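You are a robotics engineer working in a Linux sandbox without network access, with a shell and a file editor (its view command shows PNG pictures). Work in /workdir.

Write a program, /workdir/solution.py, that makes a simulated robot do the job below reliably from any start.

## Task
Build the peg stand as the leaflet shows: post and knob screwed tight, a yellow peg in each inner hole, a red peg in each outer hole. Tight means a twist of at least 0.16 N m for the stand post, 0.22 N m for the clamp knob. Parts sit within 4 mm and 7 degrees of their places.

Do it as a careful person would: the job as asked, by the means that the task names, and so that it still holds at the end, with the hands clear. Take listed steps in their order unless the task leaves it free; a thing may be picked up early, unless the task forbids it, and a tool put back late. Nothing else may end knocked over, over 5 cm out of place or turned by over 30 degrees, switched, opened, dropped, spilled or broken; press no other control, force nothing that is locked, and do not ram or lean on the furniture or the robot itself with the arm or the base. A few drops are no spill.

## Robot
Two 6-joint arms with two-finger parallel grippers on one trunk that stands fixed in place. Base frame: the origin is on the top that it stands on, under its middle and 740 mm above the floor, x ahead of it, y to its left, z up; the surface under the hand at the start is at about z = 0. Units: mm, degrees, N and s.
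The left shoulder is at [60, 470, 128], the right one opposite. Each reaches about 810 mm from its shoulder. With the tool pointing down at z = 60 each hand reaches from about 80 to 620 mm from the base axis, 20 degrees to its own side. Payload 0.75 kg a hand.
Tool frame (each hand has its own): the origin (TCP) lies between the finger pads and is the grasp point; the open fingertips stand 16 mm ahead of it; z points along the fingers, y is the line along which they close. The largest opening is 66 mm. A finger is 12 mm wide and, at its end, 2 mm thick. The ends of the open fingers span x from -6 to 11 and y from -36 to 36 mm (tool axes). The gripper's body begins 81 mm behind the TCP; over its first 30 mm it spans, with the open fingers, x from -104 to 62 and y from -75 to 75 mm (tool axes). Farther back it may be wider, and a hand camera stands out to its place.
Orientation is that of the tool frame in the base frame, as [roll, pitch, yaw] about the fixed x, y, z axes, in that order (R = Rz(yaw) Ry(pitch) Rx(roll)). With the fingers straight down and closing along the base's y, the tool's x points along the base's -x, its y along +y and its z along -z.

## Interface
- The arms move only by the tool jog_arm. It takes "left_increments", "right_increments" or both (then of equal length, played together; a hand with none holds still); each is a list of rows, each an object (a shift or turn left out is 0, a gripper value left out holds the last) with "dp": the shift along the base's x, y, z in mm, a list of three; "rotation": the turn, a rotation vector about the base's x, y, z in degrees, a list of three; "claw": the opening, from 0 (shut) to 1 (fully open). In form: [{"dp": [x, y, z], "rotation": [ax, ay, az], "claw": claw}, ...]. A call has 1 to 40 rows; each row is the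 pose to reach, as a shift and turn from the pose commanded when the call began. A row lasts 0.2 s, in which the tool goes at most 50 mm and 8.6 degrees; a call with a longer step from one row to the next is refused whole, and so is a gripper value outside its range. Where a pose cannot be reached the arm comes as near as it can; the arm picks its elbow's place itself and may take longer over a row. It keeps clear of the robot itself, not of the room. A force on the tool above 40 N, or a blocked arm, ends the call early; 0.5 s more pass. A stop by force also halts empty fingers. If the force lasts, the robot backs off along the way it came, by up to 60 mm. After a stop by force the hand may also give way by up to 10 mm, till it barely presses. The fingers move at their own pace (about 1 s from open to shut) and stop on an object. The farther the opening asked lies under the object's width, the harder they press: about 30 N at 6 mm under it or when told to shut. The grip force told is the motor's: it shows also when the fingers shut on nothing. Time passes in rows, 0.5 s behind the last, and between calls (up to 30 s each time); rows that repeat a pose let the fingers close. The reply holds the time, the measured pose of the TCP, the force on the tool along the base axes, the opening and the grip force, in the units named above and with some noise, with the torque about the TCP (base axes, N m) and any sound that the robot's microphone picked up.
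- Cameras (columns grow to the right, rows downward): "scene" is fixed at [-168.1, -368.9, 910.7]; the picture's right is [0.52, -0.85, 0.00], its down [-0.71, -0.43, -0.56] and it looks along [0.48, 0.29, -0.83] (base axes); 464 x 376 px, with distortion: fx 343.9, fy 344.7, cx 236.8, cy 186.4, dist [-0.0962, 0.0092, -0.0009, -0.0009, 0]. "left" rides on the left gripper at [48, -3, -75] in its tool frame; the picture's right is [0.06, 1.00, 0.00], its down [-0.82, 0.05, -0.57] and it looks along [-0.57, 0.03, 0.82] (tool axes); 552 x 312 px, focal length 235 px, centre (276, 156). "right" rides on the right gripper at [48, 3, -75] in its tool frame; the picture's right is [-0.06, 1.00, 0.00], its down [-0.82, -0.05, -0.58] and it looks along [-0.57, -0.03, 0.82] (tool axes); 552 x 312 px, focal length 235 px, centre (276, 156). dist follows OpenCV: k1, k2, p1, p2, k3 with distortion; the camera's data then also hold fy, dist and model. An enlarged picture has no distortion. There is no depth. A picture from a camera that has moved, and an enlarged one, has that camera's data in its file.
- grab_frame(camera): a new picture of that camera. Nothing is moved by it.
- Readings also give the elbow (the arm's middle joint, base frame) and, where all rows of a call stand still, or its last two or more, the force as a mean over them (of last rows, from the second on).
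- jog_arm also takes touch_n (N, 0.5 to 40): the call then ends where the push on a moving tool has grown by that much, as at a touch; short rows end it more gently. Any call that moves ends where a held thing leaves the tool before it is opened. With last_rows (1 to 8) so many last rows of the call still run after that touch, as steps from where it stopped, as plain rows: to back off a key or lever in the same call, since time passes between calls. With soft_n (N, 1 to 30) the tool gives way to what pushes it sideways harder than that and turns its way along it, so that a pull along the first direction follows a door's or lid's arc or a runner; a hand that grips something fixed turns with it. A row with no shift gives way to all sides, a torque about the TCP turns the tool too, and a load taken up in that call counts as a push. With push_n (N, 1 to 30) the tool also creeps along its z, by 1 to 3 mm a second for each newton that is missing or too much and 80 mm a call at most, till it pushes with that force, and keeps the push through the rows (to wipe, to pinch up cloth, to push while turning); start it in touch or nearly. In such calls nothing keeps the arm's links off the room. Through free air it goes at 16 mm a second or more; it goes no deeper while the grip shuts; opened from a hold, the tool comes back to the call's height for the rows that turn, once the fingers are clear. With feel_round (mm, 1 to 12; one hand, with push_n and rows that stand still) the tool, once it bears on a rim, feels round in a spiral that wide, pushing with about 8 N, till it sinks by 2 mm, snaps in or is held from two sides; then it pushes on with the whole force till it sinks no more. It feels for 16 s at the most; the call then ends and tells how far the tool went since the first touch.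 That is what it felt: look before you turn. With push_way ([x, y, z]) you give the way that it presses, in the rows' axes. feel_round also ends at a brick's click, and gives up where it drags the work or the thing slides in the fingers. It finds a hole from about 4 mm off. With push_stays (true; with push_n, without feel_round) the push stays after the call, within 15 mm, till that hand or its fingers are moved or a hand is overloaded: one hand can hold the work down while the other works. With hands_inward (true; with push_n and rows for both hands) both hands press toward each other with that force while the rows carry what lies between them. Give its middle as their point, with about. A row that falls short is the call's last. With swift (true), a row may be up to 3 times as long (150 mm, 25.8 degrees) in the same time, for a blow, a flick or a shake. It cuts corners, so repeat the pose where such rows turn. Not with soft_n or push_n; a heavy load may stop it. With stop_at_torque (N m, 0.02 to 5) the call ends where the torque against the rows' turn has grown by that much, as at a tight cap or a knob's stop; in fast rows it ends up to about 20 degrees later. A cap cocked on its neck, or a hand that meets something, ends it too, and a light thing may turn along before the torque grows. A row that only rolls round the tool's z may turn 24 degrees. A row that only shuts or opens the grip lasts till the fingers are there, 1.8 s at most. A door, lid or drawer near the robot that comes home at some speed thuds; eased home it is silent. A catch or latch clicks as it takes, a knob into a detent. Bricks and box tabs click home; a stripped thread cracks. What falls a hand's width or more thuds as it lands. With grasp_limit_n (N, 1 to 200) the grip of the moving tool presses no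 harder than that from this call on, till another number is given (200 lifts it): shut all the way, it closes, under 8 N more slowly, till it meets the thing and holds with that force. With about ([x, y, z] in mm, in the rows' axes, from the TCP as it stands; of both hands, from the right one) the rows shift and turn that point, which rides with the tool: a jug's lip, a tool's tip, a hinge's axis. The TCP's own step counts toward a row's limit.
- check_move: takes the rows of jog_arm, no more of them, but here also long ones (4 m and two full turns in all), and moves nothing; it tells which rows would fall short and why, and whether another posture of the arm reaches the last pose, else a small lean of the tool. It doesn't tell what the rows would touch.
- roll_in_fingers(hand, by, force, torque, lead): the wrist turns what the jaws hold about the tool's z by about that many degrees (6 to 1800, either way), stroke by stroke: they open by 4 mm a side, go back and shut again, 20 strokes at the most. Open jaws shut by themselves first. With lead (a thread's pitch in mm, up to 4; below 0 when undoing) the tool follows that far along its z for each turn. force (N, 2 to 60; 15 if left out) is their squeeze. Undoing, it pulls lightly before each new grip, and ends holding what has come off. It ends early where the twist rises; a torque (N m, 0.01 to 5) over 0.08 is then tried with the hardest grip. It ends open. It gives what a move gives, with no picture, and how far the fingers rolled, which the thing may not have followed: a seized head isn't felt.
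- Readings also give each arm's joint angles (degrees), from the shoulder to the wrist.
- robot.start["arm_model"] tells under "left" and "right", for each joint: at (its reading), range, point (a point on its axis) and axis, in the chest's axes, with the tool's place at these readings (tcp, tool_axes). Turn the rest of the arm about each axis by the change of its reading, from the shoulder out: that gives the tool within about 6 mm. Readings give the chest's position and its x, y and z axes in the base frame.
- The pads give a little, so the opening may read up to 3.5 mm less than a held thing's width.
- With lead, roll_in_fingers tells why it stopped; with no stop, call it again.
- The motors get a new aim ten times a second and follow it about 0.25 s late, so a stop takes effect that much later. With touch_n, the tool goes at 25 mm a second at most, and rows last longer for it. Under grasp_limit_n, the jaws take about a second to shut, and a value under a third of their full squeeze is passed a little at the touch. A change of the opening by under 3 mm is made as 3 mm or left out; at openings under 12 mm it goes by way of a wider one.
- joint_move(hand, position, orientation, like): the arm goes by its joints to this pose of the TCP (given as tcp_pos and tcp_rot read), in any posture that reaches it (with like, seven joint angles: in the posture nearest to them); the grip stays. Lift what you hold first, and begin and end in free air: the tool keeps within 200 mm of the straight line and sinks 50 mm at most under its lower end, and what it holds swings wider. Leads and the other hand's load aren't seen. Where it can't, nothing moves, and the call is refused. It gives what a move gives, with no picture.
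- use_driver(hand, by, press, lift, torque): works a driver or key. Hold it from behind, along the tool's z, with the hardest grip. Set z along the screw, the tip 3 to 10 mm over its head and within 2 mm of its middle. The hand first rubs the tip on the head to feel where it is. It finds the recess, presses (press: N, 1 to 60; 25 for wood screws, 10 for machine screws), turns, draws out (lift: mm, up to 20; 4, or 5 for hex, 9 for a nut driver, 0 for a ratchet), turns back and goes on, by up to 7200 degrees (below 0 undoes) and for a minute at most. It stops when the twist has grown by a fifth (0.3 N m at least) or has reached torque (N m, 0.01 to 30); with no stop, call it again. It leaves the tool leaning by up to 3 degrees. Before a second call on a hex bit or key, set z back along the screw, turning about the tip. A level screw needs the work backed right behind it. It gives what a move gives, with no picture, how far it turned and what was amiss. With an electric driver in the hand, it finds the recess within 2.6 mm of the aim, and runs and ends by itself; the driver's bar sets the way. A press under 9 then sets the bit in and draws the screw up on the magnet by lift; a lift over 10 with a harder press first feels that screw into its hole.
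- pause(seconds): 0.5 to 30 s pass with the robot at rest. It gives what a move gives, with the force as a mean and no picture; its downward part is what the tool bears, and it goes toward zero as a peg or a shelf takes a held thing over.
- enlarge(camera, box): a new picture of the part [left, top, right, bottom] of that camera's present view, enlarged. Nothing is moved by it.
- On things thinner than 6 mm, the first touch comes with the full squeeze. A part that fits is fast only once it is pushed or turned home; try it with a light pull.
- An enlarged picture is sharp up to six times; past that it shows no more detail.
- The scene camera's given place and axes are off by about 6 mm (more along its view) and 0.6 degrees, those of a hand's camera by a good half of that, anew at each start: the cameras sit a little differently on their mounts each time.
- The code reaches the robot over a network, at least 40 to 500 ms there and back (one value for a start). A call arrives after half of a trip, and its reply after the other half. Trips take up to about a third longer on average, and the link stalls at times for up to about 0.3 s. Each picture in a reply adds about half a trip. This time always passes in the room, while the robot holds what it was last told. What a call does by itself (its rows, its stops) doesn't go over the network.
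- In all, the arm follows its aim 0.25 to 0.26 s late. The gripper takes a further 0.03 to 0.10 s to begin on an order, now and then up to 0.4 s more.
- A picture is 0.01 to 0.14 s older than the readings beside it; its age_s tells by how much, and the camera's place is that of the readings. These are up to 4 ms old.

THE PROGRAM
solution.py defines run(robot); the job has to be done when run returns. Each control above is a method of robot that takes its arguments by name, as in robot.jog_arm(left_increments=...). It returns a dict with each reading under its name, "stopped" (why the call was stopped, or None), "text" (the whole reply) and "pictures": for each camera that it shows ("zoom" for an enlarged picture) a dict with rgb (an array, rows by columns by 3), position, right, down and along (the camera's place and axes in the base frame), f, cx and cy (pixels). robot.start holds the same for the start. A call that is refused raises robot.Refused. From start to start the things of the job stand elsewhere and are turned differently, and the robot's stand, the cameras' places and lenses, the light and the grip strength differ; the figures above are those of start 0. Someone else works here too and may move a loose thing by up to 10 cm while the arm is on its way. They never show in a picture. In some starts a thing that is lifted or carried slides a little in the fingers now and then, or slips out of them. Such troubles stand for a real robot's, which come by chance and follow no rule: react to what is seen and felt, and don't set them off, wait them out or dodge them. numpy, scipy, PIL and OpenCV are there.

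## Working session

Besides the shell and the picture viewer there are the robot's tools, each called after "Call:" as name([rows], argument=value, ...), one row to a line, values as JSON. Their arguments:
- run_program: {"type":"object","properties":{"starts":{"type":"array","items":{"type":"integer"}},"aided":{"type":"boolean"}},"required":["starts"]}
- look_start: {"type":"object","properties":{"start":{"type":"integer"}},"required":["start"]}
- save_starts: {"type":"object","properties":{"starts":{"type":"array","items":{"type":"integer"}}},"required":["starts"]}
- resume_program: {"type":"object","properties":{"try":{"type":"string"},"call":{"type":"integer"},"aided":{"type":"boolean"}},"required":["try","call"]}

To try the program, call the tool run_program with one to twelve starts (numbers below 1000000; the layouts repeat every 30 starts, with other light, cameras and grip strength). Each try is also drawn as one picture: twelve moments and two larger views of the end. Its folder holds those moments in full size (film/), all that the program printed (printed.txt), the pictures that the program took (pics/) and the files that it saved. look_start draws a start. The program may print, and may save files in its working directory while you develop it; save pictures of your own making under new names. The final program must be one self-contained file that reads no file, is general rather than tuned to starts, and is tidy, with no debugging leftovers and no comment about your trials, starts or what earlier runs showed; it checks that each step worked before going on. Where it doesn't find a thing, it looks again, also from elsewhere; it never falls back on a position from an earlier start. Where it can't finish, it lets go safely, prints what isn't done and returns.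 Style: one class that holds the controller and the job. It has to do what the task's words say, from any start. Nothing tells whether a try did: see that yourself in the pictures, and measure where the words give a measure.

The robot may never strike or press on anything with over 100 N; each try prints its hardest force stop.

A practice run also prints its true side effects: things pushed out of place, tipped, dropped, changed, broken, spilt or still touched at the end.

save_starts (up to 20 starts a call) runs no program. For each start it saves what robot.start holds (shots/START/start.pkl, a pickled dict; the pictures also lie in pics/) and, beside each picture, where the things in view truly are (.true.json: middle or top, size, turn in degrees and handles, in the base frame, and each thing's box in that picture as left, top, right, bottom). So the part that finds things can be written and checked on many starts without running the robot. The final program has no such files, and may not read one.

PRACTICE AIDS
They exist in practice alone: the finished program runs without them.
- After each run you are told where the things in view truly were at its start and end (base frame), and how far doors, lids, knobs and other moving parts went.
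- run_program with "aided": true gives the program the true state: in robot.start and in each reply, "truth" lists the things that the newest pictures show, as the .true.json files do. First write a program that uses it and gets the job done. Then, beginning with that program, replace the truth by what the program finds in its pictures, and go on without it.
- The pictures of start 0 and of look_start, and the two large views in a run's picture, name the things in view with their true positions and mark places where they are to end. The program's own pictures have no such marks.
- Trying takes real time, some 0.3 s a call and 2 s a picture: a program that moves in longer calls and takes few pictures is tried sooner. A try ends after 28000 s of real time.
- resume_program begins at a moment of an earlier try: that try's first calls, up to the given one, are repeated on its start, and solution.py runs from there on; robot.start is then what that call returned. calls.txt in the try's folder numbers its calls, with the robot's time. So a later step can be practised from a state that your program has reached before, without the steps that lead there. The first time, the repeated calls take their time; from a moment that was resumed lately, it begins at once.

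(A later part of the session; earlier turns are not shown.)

Call:
run_program(starts=[119,106,118,101,102,90,91,93,94,95,96,97], aided=true)

```text
start 119: the program ran to its end; ended at 1632 s after 950 calls; force stops 0; side effects: none; picture: runs/043_start119/film.png
truly, at the start (base frame, mm): weighted foot middle [228.0, -56.0, 28.0], turned -90.0 degrees; arm hub middle [446.0, -129.0, 25.0], turned 72.0 degrees; peg arm middle [251.0, 253.0, 27.0], turned -51.0 degrees; yellow hanging peg middle [302.0, -216.0, 46.0], turned -82.0 degrees; red hanging peg middle [315.0, -315.0, 46.0], turned -82.0 degrees; peg arm middle [350.0, 304.0, 18.0], turned 116.0 degrees; yellow hanging peg middle [373.0, -257.0, 46.0], turned -82.0 degrees; red hanging peg middle [309.0, -266.0, 46.0], turned -82.0 degrees; peg arm middle [293.0, 118.0, 15.0], turned 178.0 degrees; yellow hanging peg middle [386.0, -356.0, 46.0], turned -82.0 degrees; red hanging peg middle [366.0, -208.0, 46.0], turned -82.0 degrees; peg arm middle [483.0, 312.0, 15.0], turned 127.0 degrees; yellow hanging peg middle [322.0, -365.0, 46.0], turned -82.0 degrees; red hanging peg middle [380.0, -307.0, 46.0], turned -82.0 degrees; stand post middle [422.0, -212.0, 22.0], turned -162.0 degrees; clamp knob middle [491.0, -272.0, 18.0], turned -82.0 degrees
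truly, at the end (base frame, mm): weighted foot middle [321.0, -67.0, 28.0], turned -90.0 degrees; arm hub middle [321.0, -67.0, 251.0], turned 30.0 degrees; peg arm middle [390.0, -28.0, 251.0], turned 30.0 degrees; yellow hanging peg middle [358.0, -132.0, 244.0], turned -62.0 degrees; red hanging peg middle [431.0, -4.0, 241.0], turned -148.0 degrees; peg arm middle [253.0, -106.0, 252.0], turned -150.0 degrees; yellow hanging peg middle [282.0, -2.0, 243.0], turned -59.0 degrees; red hanging peg middle [212.0, -130.0, 241.0], turned -151.0 degrees; peg arm middle [360.0, -136.0, 252.0], turned -61.0 degrees; yellow hanging peg middle [256.0, -105.0, 243.0], turned -150.0 degrees; red hanging peg middle [255.0, 42.0, 241.0], turned -58.0 degrees; peg arm middle [280.0, 1.0, 251.0], turned 122.0 degrees; yellow hanging peg middle [387.0, -28.0, 244.0], turned 30.0 degrees; red hanging peg middle [384.0, -178.0, 242.0], turned 122.0 degrees; stand post middle [321.0, -67.0, 157.0], turned -74.0 degrees; clamp knob middle [321.0, -67.0, 278.0], turned -168.0 degrees
Trying again: injected drop.
Trying again: injected drop.
The peg stand is built.

start 106: the program ran to its end; ended at 1812 s after 928 calls; force stops 1, the hardest at 40 N; side effects: none; picture: runs/043_start106/film.png
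truly, at the start (base frame, mm): weighted foot middle [236.0, 37.0, 28.0], turned -50.0 degrees; arm hub middle [487.0, 27.0, 25.0], turned -32.0 degrees; peg arm middle [225.0, 212.0, 10.0], turned -3.0 degrees; yellow hanging peg middle [254.0, -131.0, 46.0], turned -92.0 degrees; red hanging peg middle [251.0, -231.0, 46.0], turned -92.0 degrees; peg arm middle [177.0, 319.0, 15.0], turned -70.0 degrees; yellow hanging peg middle [317.0, -183.0, 46.0], turned -92.0 degrees; red hanging peg middle [252.0, -181.0, 46.0], turned -92.0 degrees; peg arm middle [368.0, 353.0, 23.0], turned 67.0 degrees; yellow hanging peg middle [314.0, -283.0, 46.0], turned -92.0 degrees; red hanging peg middle [319.0, -133.0, 46.0], turned -92.0 degrees; peg arm middle [441.0, 372.0, 25.0], turned -96.0 degrees; yellow hanging peg middle [249.0, -281.0, 46.0], turned -92.0 degrees; red hanging peg middle [316.0, -233.0, 46.0], turned -92.0 degrees; stand post middle [520.0, -67.0, 20.0], turned 96.0 degrees; clamp knob middle [431.0, -216.0, 18.0], turned -92.0 degrees
truly, at the end (base frame, mm): weighted foot middle [264.0, -12.0, 28.0], turned -58.0 degrees; arm hub middle [264.0, -12.0, 251.0], turned -59.0 degrees; peg arm middle [199.0, -56.0, 251.0], turned -146.0 degrees; yellow hanging peg middle [304.0, -76.0, 244.0], turned -57.0 degrees; red hanging peg middle [372.0, 55.0, 242.0], turned -147.0 degrees; peg arm middle [331.0, 29.0, 252.0], turned 32.0 degrees; yellow hanging peg middle [202.0, -54.0, 243.0], turned -145.0 degrees; red hanging peg middle [159.0, -83.0, 241.0], turned -151.0 degrees; peg arm middle [223.0, 55.0, 251.0], turned 121.0 degrees; yellow hanging peg middle [328.0, 27.0, 243.0], turned -148.0 degrees; red hanging peg middle [198.0, 96.0, 241.0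], turned -59.0 degrees; peg arm middle [305.0, -79.0, 252.0], turned -58.0 degrees; yellow hanging peg middle [225.0, 53.0, 243.0], turned -57.0 degrees; red hanging peg middle [331.0, -121.0, 241.0], turned 120.0 degrees; stand post middle [264.0, -12.0, 157.0], turned -126.0 degrees; clamp knob middle [264.0, -12.0, 278.0], turned 178.0 degrees
Trying again: injected drop.
Trying again: injected drop.
Trying again: the red 2 is not where it was.
Trying again: the red 2 lies otherwise than planned.
Trying again: the right hand does not get to the red 2.
The peg stand is built.

start 118: the program ran to its end; ended at 586 s after 356 calls; force stops 0; side effects: drip arm1 is still touched; picture: runs/043_start118/film.png
truly, at the start (base frame, mm): weighted foot middle [228.0, 65.0, 28.0], turned -18.0 degrees; arm hub middle [425.0, 48.0, 25.0], turned -83.0 degrees; yellow hanging peg middle [235.0, -188.0, 46.0], turned -89.0 degrees; red hanging peg middle [236.0, -288.0, 46.0], turned -89.0 degrees; peg arm middle [149.0, 334.0, 14.0], turned 82.0 degrees; yellow hanging peg middle [300.0, -237.0, 46.0], turned -89.0 degrees; red hanging peg middle [235.0, -238.0, 46.0], turned -89.0 degrees; peg arm middle [444.0, 248.0, 15.0], turned 92.0 degrees; yellow hanging peg middle [301.0, -337.0, 46.0], turned -89.0 degrees; red hanging peg middle [300.0, -187.0, 46.0], turned -89.0 degrees; peg arm middle [401.0, 255.0, 27.0], turned -89.0 degrees; yellow hanging peg middle [236.0, -338.0, 46.0], turned -89.0 degrees; red hanging peg middle [301.0, -287.0, 46.0], turned -89.0 degrees; stand post middle [517.0, -100.0, 19.0], turned -83.0 degrees; clamp knob middle [359.0, -260.0, 18.0], turned 155.0 degrees; yellow t-shirt middle [327.0, 570.0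, 32.0], its own corners (two of the hem, then the upper outer ends) [[322.0, 649.0, 1.0], [331.0, 577.0, 1.0], [229.0, 520.0, 1.0], [404.0, 626.0, 1.0]], the middle of its top edge [305.0, 486.0, 5.0], 20% lying open
truly, at the end (base frame, mm): weighted foot middle [228.0, 65.0, 28.0], turned -18.0 degrees; arm hub middle [228.0, 66.0, 252.0], turned -62.0 degrees; peg arm middle [265.0, -3.0, 251.0], turned -62.0 degrees; yellow hanging peg middle [235.0, -188.0, 46.0], turned -89.0 degrees; red hanging peg middle [236.0, -288.0, 46.0], turned -89.0 degrees; peg arm middle [326.0, 15.0, 435.0], turned -58.0 degrees; yellow hanging peg middle [300.0, -237.0, 46.0], turned -89.0 degrees; red hanging peg middle [235.0, -238.0, 46.0], turned -89.0 degrees; peg arm middle [297.0, 103.0, 248.0], turned 28.0 degrees; yellow hanging peg middle [301.0, -337.0, 46.0], turned -89.0 degrees; red hanging peg middle [300.0, -187.0, 46.0], turned -89.0 degrees; peg arm middle [190.0, 135.0, 251.0], turned 119.0 degrees; yellow hanging peg middle [236.0, -338.0, 46.0], turned -89.0 degrees; red hanging peg middle [301.0, -287.0, 46.0], turned -89.0 degrees; stand post middle [228.0, 65.0, 157.0], turned -138.0 degrees; clamp knob middle [359.0, -259.0, 18.0], turned 155.0 degrees
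Trying again: the arm 4 has shifted in the fingers.
Trying again: no free way for the left hand.
Trying again: the arm 4 has shifted in the fingers.
Trying again: no way to change the grip on the arm 4.
Trying again: no way to change the grip on the arm 4.
Trying again: no way to change the grip on the arm 4.
Trying again: no way to change the grip on the arm 4.
Trying again: no way to change the grip on the arm 4.
Trying again: no way to change the grip on the arm 4.
Trying again: no way to change the grip on the arm 4.
Trying again: no way to change the grip on the arm 4.
Trying again: no way to change the grip on the arm 4.
Trying again: no way to change the grip on the arm 4.
Trying again: no way to change the grip on the arm 4.
Trying again: no way to change the grip on the arm 4.
Trying again: no way to change the grip on the arm 4.
stopped

start 101: the program ran to its end; ended at 1678 s after 958 calls; force stops 0; side effects: none; picture: runs/043_start101/film.png
truly, at the start (base frame, mm): weighted foot middle [175.0, 26.0, 27.0], turned 110.0 degrees; arm hub middle [479.0, -3.0, 25.0], turned -28.0 degrees; peg arm middle [204.0, 228.0, 23.0], turned -53.0 degrees; yellow hanging peg middle [219.0, -195.0, 46.0], turned -94.0 degrees; red hanging peg middle [212.0, -295.0, 46.0], turned -94.0 degrees; peg arm middle [301.0, 241.0, 27.0], turned -94.0 degrees; yellow hanging peg middle [281.0, -250.0, 46.0], turned -94.0 degrees; red hanging peg middle [216.0, -245.0, 46.0], turned -94.0 degrees; peg arm middle [338.0, 166.0, 26.0], turned 88.0 degrees; yellow hanging peg middle [273.0, -350.0, 46.0], turned -94.0 degrees; red hanging peg middle [284.0, -200.0, 46.0], turned -94.0 degrees; peg arm middle [497.0, 245.0, 15.0], turned 87.0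 degrees; yellow hanging peg middle [209.0, -345.0, 46.0], turned -94.0 degrees; red hanging peg middle [277.0, -300.0, 46.0], turned -94.0 degrees; stand post middle [469.0, -120.0, 21.0], turned -114.0 degrees; clamp knob middle [393.0, -288.0, 18.0], turned -94.0 degrees
truly, at the end (base frame, mm): weighted foot middle [264.0, -34.0, 28.0], turned 112.0 degrees; arm hub middle [264.0, -35.0, 251.0], turned 34.0 degrees; peg arm middle [200.0, -80.0, 251.0], turned -145.0 degrees; yellow hanging peg middle [307.0, -96.0, 244.0], turned -54.0 degrees; red hanging peg middle [160.0, -108.0, 241.0], turned -144.0 degrees; peg arm middle [221.0, 31.0, 251.0], turned 123.0 degrees; yellow hanging peg middle [223.0, 29.0, 243.0], turned -58.0 degrees; red hanging peg middle [195.0, 72.0, 242.0], turned -55.0 degrees; peg arm middle [329.0, 10.0, 251.0], turned 35.0 degrees; yellow hanging peg middle [326.0, 8.0, 244.0], turned 33.0 degrees; red hanging peg middle [337.0, -138.0, 242.0], turned -55.0 degrees; peg arm middle [309.0, -99.0, 252.0], turned -55.0 degrees; yellow hanging peg middle [203.0, -78.0, 242.0], turned 36.0 degrees; red hanging peg middle [369.0, 38.0, 242.0], turned -145.0 degrees; stand post middle [264.0, -34.0, 157.0], turned -129.0 degrees; clamp knob middle [264.0, -34.0, 278.0], turned 74.0 degrees
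Trying again: the post is not where it was.
Trying again: the hub is not where it was.
Trying again: no free way for the left hand.
Trying again: no free way for the left hand.
Trying again: no free way for the left hand.
Trying again: no free way for the left hand.
Trying again: no free way for the left hand.
Trying again: injected drop.
Trying again: injected drop.
Trying again: the red 4 is not where it was.
Trying again: the red 4 lies otherwise than planned.
The peg stand is built.

start 102: the program ran to its end; ended at 1414 s after 765 calls; force stops 0; side effects: none; picture: runs/043_start102/film.png
truly, at the start (base frame, mm): weighted foot middle [314.0, -30.0, 28.0], turned 79.0 degrees; arm hub middle [388.0, 109.0, 25.0], turned -77.0 degrees; peg arm middle [197.0, 158.0, 10.0], turned 10.0 degrees; yellow hanging peg middle [220.0, -193.0, 46.0], turned -94.0 degrees; red hanging peg middle [213.0, -293.0, 46.0], turned -94.0 degrees; peg arm middle [203.0, 323.0, 14.0], turned -95.0 degrees; yellow hanging peg middle [281.0, -248.0, 46.0], turned -94.0 degrees; red hanging peg middle [217.0, -243.0, 46.0], turned -94.0 degrees; peg arm middle [337.0, 259.0, 27.0], turned 131.0 degrees; yellow hanging peg middle [274.0, -348.0, 46.0], turned -94.0 degrees; red hanging peg middle [285.0, -198.0, 46.0], turned -94.0 degrees; peg arm middle [461.0, 307.0, 14.0], turned -96.0 degrees; yellow hanging peg middle [209.0, -343.0, 46.0], turned -94.0 degrees; red hanging peg middle [278.0, -298.0, 46.0], turned -94.0 degrees; stand post middle [339.0, -218.0, 131.0], turned 76.0 degrees; clamp knob middle [341.0, -292.0, 18.0], turned -129.0 degrees
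truly, at the end (base frame, mm): weighted foot middle [260.0, -33.0, 28.0], turned 78.0 degrees; arm hub middle [259.0, -33.0, 251.0], turned 22.0 degrees; peg arm middle [289.0, -106.0, 252.0], turned -67.0 degrees; yellow hanging peg middle [288.0, -102.0, 243.0], turned -68.0 degrees; red hanging peg middle [213.0, -300.0, 46.0], turned -94.0 degrees; peg arm middle [333.0, -4.0, 252.0], turned 22.0 degrees; yellow hanging peg middle [232.0, 37.0, 243.0], turned -72.0 degrees; red hanging peg middle [242.0, -264.0, 18.0], turned -92.0 degrees; peg arm middle [230.0, 40.0, 252.0], turned 112.0 degrees; yellow hanging peg middle [329.0, -5.0, 244.0], turned -159.0 degrees; red hanging peg middle [285.0, -205.0, 46.0], turned -94.0 degrees; peg arm middle [185.0, -59.0, 252.0], turned -161.0 degrees; yellow hanging peg middle [189.0, -57.0, 243.0], turned 18.0 degrees; red hanging peg middle [277.0, -305.0, 46.0], turned -94.0 degrees; stand post middle [260.0, -33.0, 157.0], turned 90.0 degrees; clamp knob middle [260.0, -33.0, 278.0], turned 120.0 degrees
Trying again: injected drop.
Trying again: injected drop.
Trying again: cannot get hold of the red 3.
Trying again: cannot get hold of the red 3.
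Trying again: cannot get hold of the red 3.
Trying again: cannot get hold of the red 3.
Trying again: cannot get hold of the red 3.
Trying again: cannot get hold of the red 3.
Trying again: cannot get hold of the red 3.
Trying again: cannot get hold of the red 3.
Trying again: cannot get hold of the red 3.
Trying again: cannot get hold of the red 3.
Trying again: cannot get hold of the red 3.
Trying again: the red 3 is not where it was.
Trying again: cannot get hold of the red 3.
Trying again: cannot get hold of the red 3.
stopped

start 90: the program ran to its end; ended at 1144 s after 668 calls; force stops 0; side effects: none; picture: runs/043_start90/film.png
truly, at the start (base frame, mm): weighted foot middle [201.0, -35.0, 28.0], turned 25.0 degrees; arm hub middle [485.0, -194.0, 25.0], turned 166.0 degrees; peg arm middle [205.0, 163.0, 10.0], turned -53.0 degrees; yellow hanging peg middle [211.0, -197.0, 46.0], turned -96.0 degrees; red hanging peg middle [200.0, -296.0, 46.0], turned -96.0 degrees; peg arm middle [311.0, 236.0, 27.0], turned -96.0 degrees; yellow hanging peg middle [270.0, -254.0, 46.0], turned -96.0 degrees; red hanging peg middle [206.0, -246.0, 46.0], turned -96.0 degrees; peg arm middle [370.0, 230.0, 27.0], turned -96.0 degrees; yellow hanging peg middle [259.0, -353.0, 46.0], turned -96.0 degrees; red hanging peg middle [276.0, -204.0, 46.0], turned -96.0 degrees; peg arm middle [431.0, 296.0, 17.0], turned 85.0 degrees; yellow hanging peg middle [194.0, -346.0, 46.0], turned -96.0 degrees; red hanging peg middle [265.0, -303.0, 46.0], turned -96.0 degrees; stand post middle [412.0, -165.0, 22.0], turned -158.0 degrees; clamp knob middle [381.0, -296.0, 18.0], turned -96.0 degrees
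truly, at the end (base frame, mm): weighted foot middle [254.0, -12.0, 28.0], turned 4.0 degrees; arm hub middle [254.0, -12.0, 251.0], turned -170.0 degrees; peg arm middle [331.0, 2.0, 252.0], turned 11.0 degrees; yellow hanging peg middle [217.0, -190.0, 46.0], turned -97.0 degrees; red hanging peg middle [207.0, -288.0, 46.0], turned -95.0 degrees; peg arm middle [238.0, 65.0, 252.0], turned 102.0 degrees; yellow hanging peg middle [224.0, -344.0, 18.0], turned 173.0 degrees; red hanging peg middle [208.0, -240.0, 46.0], turned -98.0 degrees; peg arm middle [176.0, -25.0, 252.0], turned -170.0 degrees; yellow hanging peg middle [263.0, -347.0, 46.0], turned -97.0 degrees; red hanging peg middle [281.0, -198.0, 46.0], turned -97.0 degrees; peg arm middle [266.0, -89.0, 252.0], turned -80.0 degrees; yellow hanging peg middle [328.0, 2.0, 243.0], turned 12.0 degrees; red hanging peg middle [269.0, -297.0, 46.0], turned -97.0 degrees; stand post middle [254.0, -12.0, 157.0], turned -122.0 degrees; clamp knob middle [254.0, -12.0, 278.0], turned 55.0 degrees
Trying again: injected drop.
Trying again: injected drop.
Trying again: injected drop.
Trying again: cannot get hold of the yellow 1.
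Trying again: cannot get hold of the yellow 1.
Trying again: cannot get hold of the yellow 1.
Trying again: cannot get hold of the yellow 1.
Trying again: cannot get hold of the yellow 1.
Trying again: cannot get hold of the yellow 1.
Trying again: cannot get hold of the yellow 1.
Trying again: cannot get hold of the yellow 1.
Trying again: cannot get hold of the yellow 1.
Trying again: cannot get hold of the yellow 1.
Trying again: cannot get hold of the yellow 1.
Trying again: cannot get hold of the yellow 1.
Trying again: cannot get hold of the yellow 1.
stopped

start 91: the program ran to its end; ended at 1495 s after 798 calls; force stops 0; side effects: drip yellow2 is still touched; picture: runs/043_start91/film.png
truly, at the start (base frame, mm): weighted foot middle [199.0, -18.0, 28.0], turned -123.0 degrees; arm hub middle [455.0, -13.0, 25.0], turned -59.0 degrees; peg arm middle [273.0, 253.0, 27.0], turned -100.0 degrees; yellow hanging peg middle [208.0, -184.0, 46.0], turned -100.0 degrees; red hanging peg middle [191.0, -282.0, 46.0], turned -100.0 degrees; peg arm middle [332.0, 243.0, 27.0], turned -100.0 degrees; yellow hanging peg middle [264.0, -244.0, 46.0], turned -100.0 degrees; red hanging peg middle [199.0, -233.0, 46.0], turned -100.0 degrees; peg arm middle [391.0, 233.0, 27.0], turned -100.0 degrees; yellow hanging peg middle [247.0, -343.0, 46.0], turned -100.0 degrees; red hanging peg middle [272.0, -195.0, 46.0], turned -100.0 degrees; peg arm middle [508.0, 306.0, 14.0], turned 30.0 degrees; yellow hanging peg middle [183.0, -332.0, 46.0], turned -100.0 degrees; red hanging peg middle [255.0, -293.0, 46.0], turned -100.0 degrees; stand post middle [498.0, -140.0, 19.0], turned 92.0 degrees; clamp knob middle [372.0, -293.0, 18.0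], turned -100.0 degrees
truly, at the end (base frame, mm): weighted foot middle [264.0, -27.0, 28.0], turned -135.0 degrees; arm hub middle [264.0, -27.0, 251.0], turned -70.0 degrees; peg arm middle [339.0, -2.0, 252.0], turned 19.0 degrees; yellow hanging peg middle [195.0, -56.0, 244.0], turned -156.0 degrees; red hanging peg middle [198.0, -281.0, 46.0], turned -100.0 degrees; peg arm middle [238.0, 47.0, 252.0], turned 109.0 degrees; yellow hanging peg middle [239.0, 43.0, 242.0], turned -74.0 degrees; red hanging peg middle [207.0, -232.0, 46.0], turned -100.0 degrees; peg arm middle [192.0, -58.0, 252.0], turned -157.0 degrees; yellow hanging peg middle [328.0, 153.0, 78.0], turned -121.0 degrees; red hanging peg middle [279.0, -194.0, 46.0], turned -100.0 degrees; peg arm middle [292.0, -101.0, 252.0], turned -69.0 degrees; yellow hanging peg middle [335.0, -3.0, 242.0], turned 19.0 degrees; red hanging peg middle [262.0, -293.0, 46.0], turned -100.0 degrees; stand post middle [264.0, -27.0, 157.0], turned -134.0 degrees; clamp knob middle [264.0, -27.0, 278.0], turned 59.0 degrees
Trying again: injected drop.
Trying again: injected drop.
Trying again: injected drop.
Trying again: the yellow 1 lies otherwise than planned.
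Trying again: the yellow 1 is not where it was.
Trying again: the yellow 1 lies otherwise than planned.
Trying again: no way to change the grip on the yellow 1.
Trying again: no way to change the grip on the yellow 1.
Trying again: no way to change the grip on the yellow 1.
Trying again: no way to change the grip on the yellow 1.
Trying again: no way to change the grip on the yellow 1.
Trying again: no way to change the grip on the yellow 1.
Trying again: no way to change the grip on the yellow 1.
Trying again: no way to change the grip on the yellow 1.
Trying again: no way to change the grip on the yellow 1.
Trying again: no way to change the grip on the yellow 1.
stopped

start 93: the program ran to its end; ended at 1935 s after 1035 calls; force stops 0; side effects: none; picture: runs/043_start93/film.png
truly, at the start (base frame, mm): weighted foot middle [197.0, -5.0, 28.0], turned 35.0 degrees; arm hub middle [393.0, -97.0, 25.0], turned 71.0 degrees; peg arm middle [250.0, 288.0, 27.0], turned -80.0 degrees; yellow hanging peg middle [164.0, -161.0, 46.0], turned -104.0 degrees; red hanging peg middle [141.0, -258.0, 46.0], turned -104.0 degrees; peg arm middle [316.0, 257.0, 27.0], turned -104.0 degrees; yellow hanging peg middle [216.0, -225.0, 46.0], turned -104.0 degrees; red hanging peg middle [153.0, -209.0, 46.0], turned -104.0 degrees; peg arm middle [374.0, 243.0, 27.0], turned -104.0 degrees; yellow hanging peg middle [192.0, -322.0, 46.0], turned -104.0 degrees; red hanging peg middle [227.0, -176.0, 46.0], turned -104.0 degrees; peg arm middle [477.0, 322.0, 11.0], turned 91.0 degrees; yellow hanging peg middle [129.0, -307.0, 46.0], turned -104.0 degrees; red hanging peg middle [204.0, -273.0, 46.0], turned -104.0 degrees; stand post middle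 [455.0, -132.0, 20.0], turned 93.0 degrees; clamp knob middle [268.0, -271.0, 18.0], turned -88.0 degrees
truly, at the end (base frame, mm): weighted foot middle [233.0, -20.0, 28.0], turned 34.0 degrees; arm hub middle [233.0, -20.0, 251.0], turned -158.0 degrees; peg arm middle [259.0, -94.0, 251.0], turned -70.0 degrees; yellow hanging peg middle [259.0, -90.0, 243.0], turned -70.0 degrees; red hanging peg middle [351.0, 26.0, 242.0], turned 21.0 degrees; peg arm middle [203.0, 53.0, 252.0], turned 113.0 degrees; yellow hanging peg middle [303.0, 7.0, 243.0], turned -154.0 degrees; red hanging peg middle [115.0, -66.0, 242.0], turned 15.0 degrees; peg arm middle [306.0, 9.0, 252.0], turned 21.0 degrees; yellow hanging peg middle [163.0, -47.0, 243.0], turned 21.0 degrees; red hanging peg middle [276.0, -139.0, 241.0], turned -70.0 degrees; peg arm middle [159.0, -49.0, 251.0], turned -158.0 degrees; yellow hanging peg middle [204.0, 49.0, 243.0], turned 111.0 degrees; red hanging peg middle [184.0, 97.0, 241.0], turned 113.0 degrees; stand post middle [233.0, -20.0, 157.0], turned -103.0 degrees; clamp knob middle [233.0, -20.0, 278.0], turned 132.0 degrees
Trying again: injected drop.
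Trying again: injected drop.
Trying again: injected drop.
Trying again: injected drop.
Trying again: the red 3 lies otherwise than planned.
Trying again: no free way for the right hand.
Trying again: no free way for the right hand.
The peg stand is built.

start 94: the program ran to its end; ended at 330 s after 222 calls; force stops 6, the hardest at 43 N; side effects: drip post is still touched; picture: runs/043_start94/film.png
truly, at the start (base frame, mm): weighted foot middle [250.0, 10.0, 28.0], turned -13.0 degrees; arm hub middle [385.0, -78.0, 25.0], turned -171.0 degrees; peg arm middle [206.0, 201.0, 21.0], turned -163.0 degrees; yellow hanging peg middle [200.0, -200.0, 46.0], turned -99.0 degrees; red hanging peg middle [183.0, -299.0, 46.0], turned -99.0 degrees; peg arm middle [249.0, 310.0, 11.0], turned -154.0 degrees; yellow hanging peg middle [256.0, -260.0, 46.0], turned -99.0 degrees; red hanging peg middle [192.0, -250.0, 46.0], turned -99.0 degrees; peg arm middle [381.0, 217.0, 27.0], turned -99.0 degrees; yellow hanging peg middle [239.0, -359.0, 46.0], turned -99.0 degrees; red hanging peg middle [264.0, -211.0, 46.0], turned -99.0 degrees; peg arm middle [494.0, 261.0, 25.0], turned -155.0 degrees; yellow hanging peg middle [175.0, -348.0, 46.0], turned -99.0 degrees; red hanging peg middle [248.0, -310.0, 46.0], turned -99.0 degrees; stand post middle [320.0, -213.0, 22.0], turned -179.0 degrees; clamp knob middle [364.0, -309.0, 18.0], turned -99.0 degrees
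truly, at the end (base frame, mm): weighted foot middle [274.0, 91.0, 28.0], turned -13.0 degrees; arm hub middle [383.0, -68.0, 25.0], turned -178.0 degrees; peg arm middle [207.0, 208.0, 20.0], turned -160.0 degrees; yellow hanging peg middle [201.0, -193.0, 46.0], turned -100.0 degrees; red hanging peg middle [184.0, -291.0, 46.0], turned -100.0 degrees; peg arm middle [251.0, 317.0, 11.0], turned -153.0 degrees; yellow hanging peg middle [257.0, -253.0, 46.0], turned -100.0 degrees; red hanging peg middle [192.0, -242.0, 46.0], turned -100.0 degrees; peg arm middle [382.0, 222.0, 27.0], turned -100.0 degrees; yellow hanging peg middle [240.0, -351.0, 46.0], turned -100.0 degrees; red hanging peg middle [265.0, -204.0, 46.0], turned -100.0 degrees; peg arm middle [496.0, 267.0, 25.0], turned -155.0 degrees; yellow hanging peg middle [176.0, -340.0, 46.0], turned -100.0 degrees; red hanging peg middle [248.0, -302.0, 46.0], turned -100.0 degrees; stand post middle [238.0, 16.0, 194.0], turned 165.0 degrees; clamp knob middle [365.0, -301.0, 18.0], turned -100.0 degrees
Trying again: the right hand does not get to the post.
Trying again: the right hand does not get to the post.
Trying again: the right hand does not get to the post.
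Trying again: the right hand does not get to the post.
Trying again: the right hand does not get to the post.
Trying again: the right hand does not get to the post.
Trying again: injected drop.
Trying again: no free way for the right hand.
Trying again: no free way for the right hand.
Trying again: no free way for the right hand.
Trying again: no free way for the right hand.
Trying again: no free way for the right hand.
Trying again: no free way for the right hand.
Trying again: no free way for the right hand.
Trying again: no free way for the right hand.
Trying again: no free way for the right hand.
stopped

start 95: the program ran to its end; ended at 1770 s after 1035 calls; force stops 0; side effects: none; picture: runs/043_start95/film.png
truly, at the start (base frame, mm): weighted foot middle [276.0, 23.0, 28.0], turned 44.0 degrees; arm hub middle [468.0, 104.0, 25.0], turned -177.0 degrees; peg arm middle [231.0, 179.0, 15.0], turned -7.0 degrees; yellow hanging peg middle [180.0, -150.0, 46.0], turned -94.0 degrees; red hanging peg middle [172.0, -249.0, 46.0], turned -94.0 degrees; peg arm middle [187.0, 269.0, 22.0], turned 26.0 degrees; yellow hanging peg middle [241.0, -204.0, 46.0], turned -94.0 degrees; red hanging peg middle [176.0, -199.0, 46.0], turned -94.0 degrees; peg arm middle [304.0, 378.0, 15.0], turned 175.0 degrees; yellow hanging peg middle [234.0, -304.0, 46.0], turned -94.0 degrees; red hanging peg middle [244.0, -154.0, 46.0], turned -94.0 degrees; peg arm middle [422.0, 319.0, 22.0], turned -117.0 degrees; yellow hanging peg middle [169.0, -299.0, 46.0], turned -94.0 degrees; red hanging peg middle [237.0, -254.0, 46.0], turned -94.0 degrees; stand post middle [434.0, -86.0, 21.0], turned -90.0 degrees; clamp knob middle [353.0, -242.0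, 18.0], turned -94.0 degrees
truly, at the end (base frame, mm): weighted foot middle [215.0, -20.0, 28.0], turned 50.0 degrees; arm hub middle [215.0, -20.0, 251.0], turned 93.0 degrees; peg arm middle [218.0, -99.0, 252.0], turned -88.0 degrees; yellow hanging peg middle [140.0, -24.0, 243.0], turned -178.0 degrees; red hanging peg middle [220.0, -147.0, 241.0], turned 93.0 degrees; peg arm middle [293.0, -18.0, 251.0], turned 2.0 degrees; yellow hanging peg middle [213.0, 55.0, 243.0], turned -90.0 degrees; red hanging peg middle [342.0, -16.0, 241.0], turned -179.0 degrees; peg arm middle [213.0, 59.0, 251.0], turned 91.0 degrees; yellow hanging peg middle [290.0, -17.0, 243.0], turned -175.0 degrees; red hanging peg middle [212.0, 107.0, 241.0], turned 92.0 degrees; peg arm middle [136.0, -24.0, 252.0], turned -177.0 degrees; yellow hanging peg middle [217.0, -95.0, 244.0], turned 94.0 degrees; red hanging peg middle [88.0, -26.0, 241.0], turned -177.0 degrees; stand post middle [215.0, -20.0, 157.0], turned -13.0 degrees; clamp knob middle [215.0, -20.0, 278.0], turned 46.0 degrees
Trying again: injected drop.
Trying again: injected drop.
Trying again: no free way for the left hand.
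Trying again: the arm 3 does not go in.
Trying again: injected drop.
Trying again: injected drop.
Trying again: the red 1 lies otherwise in the hand than planned.
The peg stand is built.

start 96: the program ran to its end; ended at 1787 s after 935 calls; force stops 0; side effects: none; picture: runs/043_start96/film.png
truly, at the start (base frame, mm): weighted foot middle [243.0, 96.0, 28.0], turned -155.0 degrees; arm hub middle [526.0, 120.0, 25.0], turned 95.0 degrees; peg arm middle [203.0, 272.0, 22.0], turned 34.0 degrees; yellow hanging peg middle [272.0, -91.0, 46.0], turned -85.0 degrees; red hanging peg middle [280.0, -190.0, 46.0], turned -85.0 degrees; peg arm middle [282.0, 354.0, 27.0], turned -85.0 degrees; yellow hanging peg middle [341.0, -135.0, 46.0], turned -85.0 degrees; red hanging peg middle [276.0, -140.0, 46.0], turned -85.0 degrees; peg arm middle [342.0, 359.0, 27.0], turned -85.0 degrees; yellow hanging peg middle [350.0, -234.0, 46.0], turned -85.0 degrees; red hanging peg middle [336.0, -85.0, 46.0], turned -85.0 degrees; peg arm middle [444.0, 352.0, 25.0], turned -118.0 degrees; yellow hanging peg middle [285.0, -240.0, 46.0], turned -85.0 degrees; red hanging peg middle [345.0, -184.0, 46.0], turned -85.0 degrees; stand post middle [509.0, 35.0, 19.0], turned 83.0 degrees; clamp knob middle [410.0, -145.0, 18.0], turned -106.0 degrees
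truly, at the end (base frame, mm): weighted foot middle [267.0, 16.0, 28.0], turned -154.0 degrees; arm hub middle [267.0, 17.0, 251.0], turned 105.0 degrees; peg arm middle [344.0, 35.0, 252.0], turned 13.0 degrees; yellow hanging peg middle [340.0, 35.0, 243.0], turned 12.0 degrees; red hanging peg middle [230.0, 139.0, 241.0], turned -73.0 degrees; peg arm middle [192.0, -6.0, 251.0], turned -163.0 degrees; yellow hanging peg middle [289.0, -54.0, 243.0], turned -73.0 degrees; red hanging peg middle [146.0, -20.0, 241.0], turned -163.0 degrees; peg arm middle [244.0, 92.0, 251.0], turned 107.0 degrees; yellow hanging peg middle [246.0, 89.0, 243.0], turned -74.0 degrees; red hanging peg middle [391.0, 47.0, 242.0], turned -165.0 degrees; peg arm middle [290.0, -58.0, 251.0], turned -72.0 degrees; yellow hanging peg middle [195.0, -4.0, 243.0], turned -163.0 degrees; red hanging peg middle [305.0, -104.0, 243.0], turned -74.0 degrees; stand post middle [267.0, 16.0, 157.0], turned 114.0 degrees; clamp knob middle [267.0, 16.0, 278.0], turned 134.0 degrees
Trying again: injected drop.
Trying again: the hub is not where it was.
Trying again: the knob lies otherwise than planned.
Trying again: injected drop.
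Trying again: injected drop.
Trying again: injected drop.
Trying again: the red 3 lies otherwise than planned.
The peg stand is built.

start 97: the program ran to its end; ended at 1622 s after 937 calls; force stops 0; side effects: none; picture: runs/043_start97/film.png
truly, at the start (base frame, mm): weighted foot middle [271.0, 61.0, 28.0], turned 42.0 degrees; arm hub middle [532.0, -161.0, 25.0], turned 110.0 degrees; peg arm middle [238.0, 334.0, 27.0], turned -91.0 degrees; yellow hanging peg middle [250.0, -141.0, 46.0], turned -90.0 degrees; red hanging peg middle [250.0, -241.0, 46.0], turned -90.0 degrees; peg arm middle [300.0, 301.0, 27.0], turned -90.0 degrees; yellow hanging peg middle [315.0, -191.0, 46.0], turned -90.0 degrees; red hanging peg middle [250.0, -191.0, 46.0], turned -90.0 degrees; peg arm middle [360.0, 301.0, 27.0], turned -90.0 degrees; yellow hanging peg middle [315.0, -291.0, 46.0], turned -90.0 degrees; red hanging peg middle [315.0, -141.0, 46.0], turned -90.0 degrees; peg arm middle [447.0, 334.0, 22.0], turned 90.0 degrees; yellow hanging peg middle [250.0, -291.0, 46.0], turned -90.0 degrees; red hanging peg middle [315.0, -241.0, 46.0], turned -90.0 degrees; stand post middle [447.0, -100.0, 22.0], turned -176.0 degrees; clamp knob middle [385.0, -229.0, 18.0], turned 123.0 degrees
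truly, at the end (base frame, mm): weighted foot middle [269.0, -28.0, 28.0], turned 49.0 degrees; arm hub middle [270.0, -28.0, 251.0], turned 31.0 degrees; peg arm middle [338.0, 12.0, 252.0], turned 30.0 degrees; yellow hanging peg middle [307.0, -93.0, 242.0], turned -61.0 degrees; red hanging peg middle [164.0, -97.0, 241.0], turned -149.0 degrees; peg arm middle [229.0, 39.0, 252.0], turned 121.0 degrees; yellow hanging peg middle [207.0, -68.0, 242.0], turned -149.0 degrees; red hanging peg middle [333.0, -139.0, 241.0], turned -62.0 degrees; peg arm middle [204.0, -70.0, 251.0], turned -147.0 degrees; yellow hanging peg middle [335.0, 10.0, 244.0], turned -150.0 degrees; red hanging peg middle [204.0, 81.0, 241.0], turned -58.0 degrees; peg arm middle [309.0, -97.0, 251.0], turned -61.0 degrees; yellow hanging peg middle [231.0, 36.0, 244.0], turned -58.0 degrees; red hanging peg middle [380.0, 37.0, 243.0], turned -148.0 degrees; stand post middle [269.0, -28.0, 157.0], turned 160.0 degrees; clamp knob middle [269.0, -28.0, 278.0], turned 28.0 degrees
Trying again: injected drop.
Trying again: the arm 3 is not where it was.
Trying again: no free way for the left hand.
Trying again: injected drop.
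Trying again: injected drop.
Trying again: injected drop.
Trying again: the red 2 lies otherwise than planned.
The peg stand is built.
```

```bash
cd /workdir; ./sm 043 | cut -c1-900 | grep -E "start(118|94|91|101)"; grep -n "PICK\|TROUBLE\|STEP" runs/043_start118/log.txt | sed -n 14,32p | cut -c1-200
```

```text
== 043_start101: 27:slide 36:down 43:slide 60:P 73:!!the post is not where it was@lose 75:seek post 78:P 118:screw 194:H 200:!!the hub is not where it was@lose 202:seek hub 206:H 244:A 278:A 302:!!no free way for the left hand@travel 305:A 305:!!no free way for the left hand@travel 308:A 309:!!no free way for the left hand@travel 312:A 313:!!no free way for the left hand@travel 316:A 317:!!no free way for the left hand@travel 320:A 344:A 377:A 419:K 450:screw 544:slide 565:Y 580:!!injected drop@swing 583:seek yellow 1 586:Y 619:Y 655:Y 689:Y 724:R 742:!!injected drop@swing 745:seek red 4 750:R 784:R 818:R 852:R 860:!!the red 4 is not where it was@lose 862:seek red 4 869:R 877:!!the red 4 lies otherwise than planned@pick 880:R 889:down 933:inspect (0,) 
== 043_start118: 27:P 64:screw 132:H 163:A 200:A 236:A 275:A 297:!!the arm 4 has shifted in the fingers@regrip 300:A 302:!!no free way for the left hand@travel 305:A 310:!!the arm 4 has shifted in the fingers@regrip 313:A 313:!!no way to change the grip on the arm 4@change_of_grip 316:A 316:!!no way to change the grip on the arm 4@change_of_grip 319:A 319:!!no way to change the grip on the arm 4@change_of_grip 322:A 322:!!no way to change the grip on the arm 4@change_of_grip 325:A 325:!!no way to change the grip on the arm 4@change_of_grip 328:A 328:!!no way to change the grip on the arm 4@change_of_grip 331:A 331:!!no way to change the grip on the arm 4@change_of_grip 334:A 334:!!no way to change the grip on the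 arm 4@change_of_grip 337:A 337:!!no way to change the grip on the arm 4@change_of_grip 340:A 340:!!no way to change the grip on the arm 4@change_of_grip 343:A 343:!!no way to ch
== 043_start91: 27:slide 44:P 79:screw 142:H 157:!!injected drop@swing 160:seek hub 164:H 196:A 230:A 263:A 293:A 323:K 340:!!injected drop@swing 343:seek knob 345:K 381:screw 495:slide 521:Y 571:press_home ('yellow 2',) 591:Y 622:press_home ('yellow 4',) 639:Y 672:Y 690:!!injected drop@swing 693:seek yellow 1 695:Y 698:!!the yellow 1 lies otherwise than planned@pick 700:Y 722:down 745:!!the yellow 1 is not where it was@lose 747:seek yellow 1 751:Y 757:!!the yellow 1 lies otherwise than planned@pick 759:Y 768:!!no way to change the grip on the yellow 1@change_of_grip 771:Y 771:!!no way to change the grip on the yellow 1@change_of_grip 774:Y 774:!!no way to change the grip on the yellow 1@change_of_grip 777:Y 777:!!no way to change the grip on the yellow 1@change_of_grip 780:Y 780:!!no way to change the grip on the yellow 1@change_of_grip 783:Y 783:!!no way to change the grip on the yello
== 043_start94: 27:slide 42:P 51:!!the right hand does not get to the post@pick 54:P 63:!!the right hand does not get to the post@pick 66:P 75:!!the right hand does not get to the post@pick 78:P 87:!!the right hand does not get to the post@pick 90:P 98:!!the right hand does not get to the post@pick 101:P 110:!!the right hand does not get to the post@pick 113:P 131:!!injected drop@swing 134:seek post 138:P 157:!!no free way for the right hand@travel 160:P 162:!!no free way for the right hand@travel 165:P 165:!!no free way for the right hand@travel 168:P 168:!!no free way for the right hand@travel 171:P 171:!!no free way for the right hand@travel 174:P 174:!!no free way for the right hand@travel 177:P 177:!!no free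 way for the right hand@travel 180:P 180:!!no free way for the right hand@travel 183:P 183:!!no free way for the right hand@travel 186:P 
373:[297 494s] TROUBLE the arm 4 has shifted in the fingers ['fit_part', 'regrip']
379:[300 496s] STEP fit_part ('arm',)
384:[302 503s] TROUBLE no free way for the left hand ['fit_part', 'regrip', 'travel', 'travel']
390:[305 504s] STEP fit_part ('arm',)
397:[310 513s] TROUBLE the arm 4 has shifted in the fingers ['fit_part', 'regrip']
403:[313 514s] STEP fit_part ('arm',)
404:[313 514s] TROUBLE no way to change the grip on the arm 4 ['fit_part', 'regrip', 'change_of_grip']
410:[316 520s] STEP fit_part ('arm',)
411:[316 520s] TROUBLE no way to change the grip on the arm 4 ['fit_part', 'regrip', 'change_of_grip']
417:[319 525s] STEP fit_part ('arm',)
418:[319 525s] TROUBLE no way to change the grip on the arm 4 ['fit_part', 'regrip', 'change_of_grip']
424:[322 531s] STEP fit_part ('arm',)
425:[322 531s] TROUBLE no way to change the grip on the arm 4 ['fit_part', 'regrip', 'change_of_grip']
431:[325 537s] STEP fit_part ('arm',)
432:[325 537s] TROUBLE no way to change the grip on the arm 4 ['fit_part', 'regrip', 'change_of_grip']
438:[328 542s] STEP fit_part ('arm',)
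439:[328 542s] TROUBLE no way to change the grip on the arm 4 ['fit_part', 'regrip', 'change_of_grip']
445:[331 548s] STEP fit_part ('arm',)
446:[331 548s] TROUBLE no way to change the grip on the arm 4 ['fit_part', 'regrip', 'change_of_grip']
```

```bash
cd /workdir && ./lg 043_start118 275 313 170 | grep -v "see s\|checkpoint\|yaws"
```

```text
[275 448s] see r f473 chi 6 foot:89 post:84 hub:86 arm1:80 arm2:84 arm3:85 mat [88, 87, 88]
[275 448s] arm 3 true [190. 135. 251.] tilt 4 yaw 119 err [0.7 -1.4 -0.2] dtilt -1.0
[275 448s] hub true [228. 66. 252.] tilt 2 yaw -62 err [-0.1 -1.9 -0.5] dtilt -0.9 | tip [-0.4 -0.5 0.3] lean [2.9 0.4] sd [0.5 0.8 0.4]
[275 448s] STEP fit_part ('arm',)
[275 448s] PICK arm 4 left cost 0.0 w 11.3 T [83.8 -9.8 -6.] tilt 20
[277 454s] travel r park [-7.2 -23.5 99.9 -1.9 103. -7.6] calls 2 miss 5.1 cpu 0.1
[278 455s] jaws l 36.0 -> 35.7 0.0
[281 467s] travel l pick [-60.6 -12.6 138.2 3. 76.8 34.3] calls 3 miss 7.9 cpu 0.6
[282 467s] see l f295 chi 3 arm4:82 mat [87]
[282 467s] arm 4 true [149. 334. 14.] tilt 90 yaw 82 err [0.4 -1.4 -1.8] dtilt -7.9
[283 469s] glide l [-5.1 9.5 -28.8] err [-0.3 0.5 0.8] [0. 0.1 0.2] F [2.5 -1.4 3.4] 
[284 469s] see l f244 chi 4 arm4:82 mat [87]
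[284 469s] arm 4 true [149. 334. 14.] tilt 90 yaw 82 err [0.8 -0.3 -0.7] dtilt -6.9
[285 470s] glide l [-1.4 7.9 -18.1] err [-0.1 -1.6 -0.1] [0. 0.4 -0.] F [0. -1.9 2.6] 
[286 472s] glide l [0.1 1.6 0.1] err [-0.1 -1. 0.7] [-0.4 0.1 -0.1] F [3.7 -4.8 -2.9] 
[287 473s] jaws l 0 -> 10.4 33.2
[288 475s] glide l [0. 0. 60.] err [-0.7 -1.3 -0.4] [-0.7 0.3 -0.8] F [1.6 -1.7 -7.3] 
[289 475s] see l f235 chi 2 arm4:61 mat [86]
[289 475s] arm 4 true [149. 339. 92.] tilt 86 yaw 86 err [-0.1 -9.6 -15.9] dtilt -3.2
[289 475s] picked, slip [0.5 2.9 0.4] [-0.2 -0.9 -1.1]
[294 493s] travel l regrip [-53.4 8.8 57.9 -21.7 58.8 -39.5] calls 5 miss 5.9 cpu 1.2
[295 493s] see l f235 chi 1 arm4:38 mat [88]
[295 493s] arm 4 true [340. 14. 434.] tilt 44 yaw -92 err [15.8 -12.3 -0.7] dtilt -2.6
[296 494s] jaws l 0 -> 10.4 32.9
[297 494s] see l f235 chi 3 arm4:58 mat [88]
[297 494s] arm 4 true [340. 14. 434.] tilt 44 yaw -92 err [15. -2.3 7.1] dtilt -0.8
[297 494s] TROUBLE the arm 4 has shifted in the fingers ['fit_part', 'regrip']
[298 496s] jaws l 0 -> 10.4 33.3
[300 496s] STEP fit_part ('arm',)
[303 503s] REFUSED joint_move it found no way there; nothing moved [52.9 6.1 0. 90.5 -13.4 -22.1 -34.8] [393.4 4.6 454.6]
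[303 503s] REFUSED joint_move it found no way there; nothing moved [52.9 6.1 0. 91. -13.8 -23.3 -36.2] [391.9 4.7 453.8]
[303 503s] REFUSED joint_move it found no way there; nothing moved [52.9 5.8 0. 95.1 -18.2 -33.4 -45.3] [372. 5.9 452.1]
[303 503s] REFUSED joint_move it found no way there; nothing moved [52.8 5.4 0. 99.2 -22.6 -43.5 -54.5] [347.3 8.7 447.9]
[302 503s] TROUBLE no free way for the left hand ['fit_part', 'regrip', 'travel', 'travel']
[303 504s] jaws l 0 -> 10.4 33.3
[305 504s] STEP fit_part ('arm',)
[307 512s] travel l regrip [-52.8 5.2 101.5 25. -49.2 29.6] calls 2 miss 3.3 cpu 0.0
[308 512s] see l f244 chi 0 arm4:47 mat []
[308 512s] arm 4 true [326. 15. 435.] tilt 139 yaw -58 err [-15.6 -1.8 7.2] dtilt 2.6
[309 513s] jaws l 0 -> 10.4 32.9
[310 513s] see l f244 chi 3 arm4:73 mat []
[310 513s] arm 4 true [326. 15. 435.] tilt 139 yaw -58 err [-1.5 8.3 -8.7] dtilt 5.4
[310 513s] TROUBLE the arm 4 has shifted in the fingers ['fit_part', 'regrip']
[311 514s] jaws l 0 -> 10.4 33.4
[313 514s] STEP fit_part ('arm',)
[313 514s] TROUBLE no way to change the grip on the arm 4 ['fit_part', 'regrip', 'change_of_grip']
```

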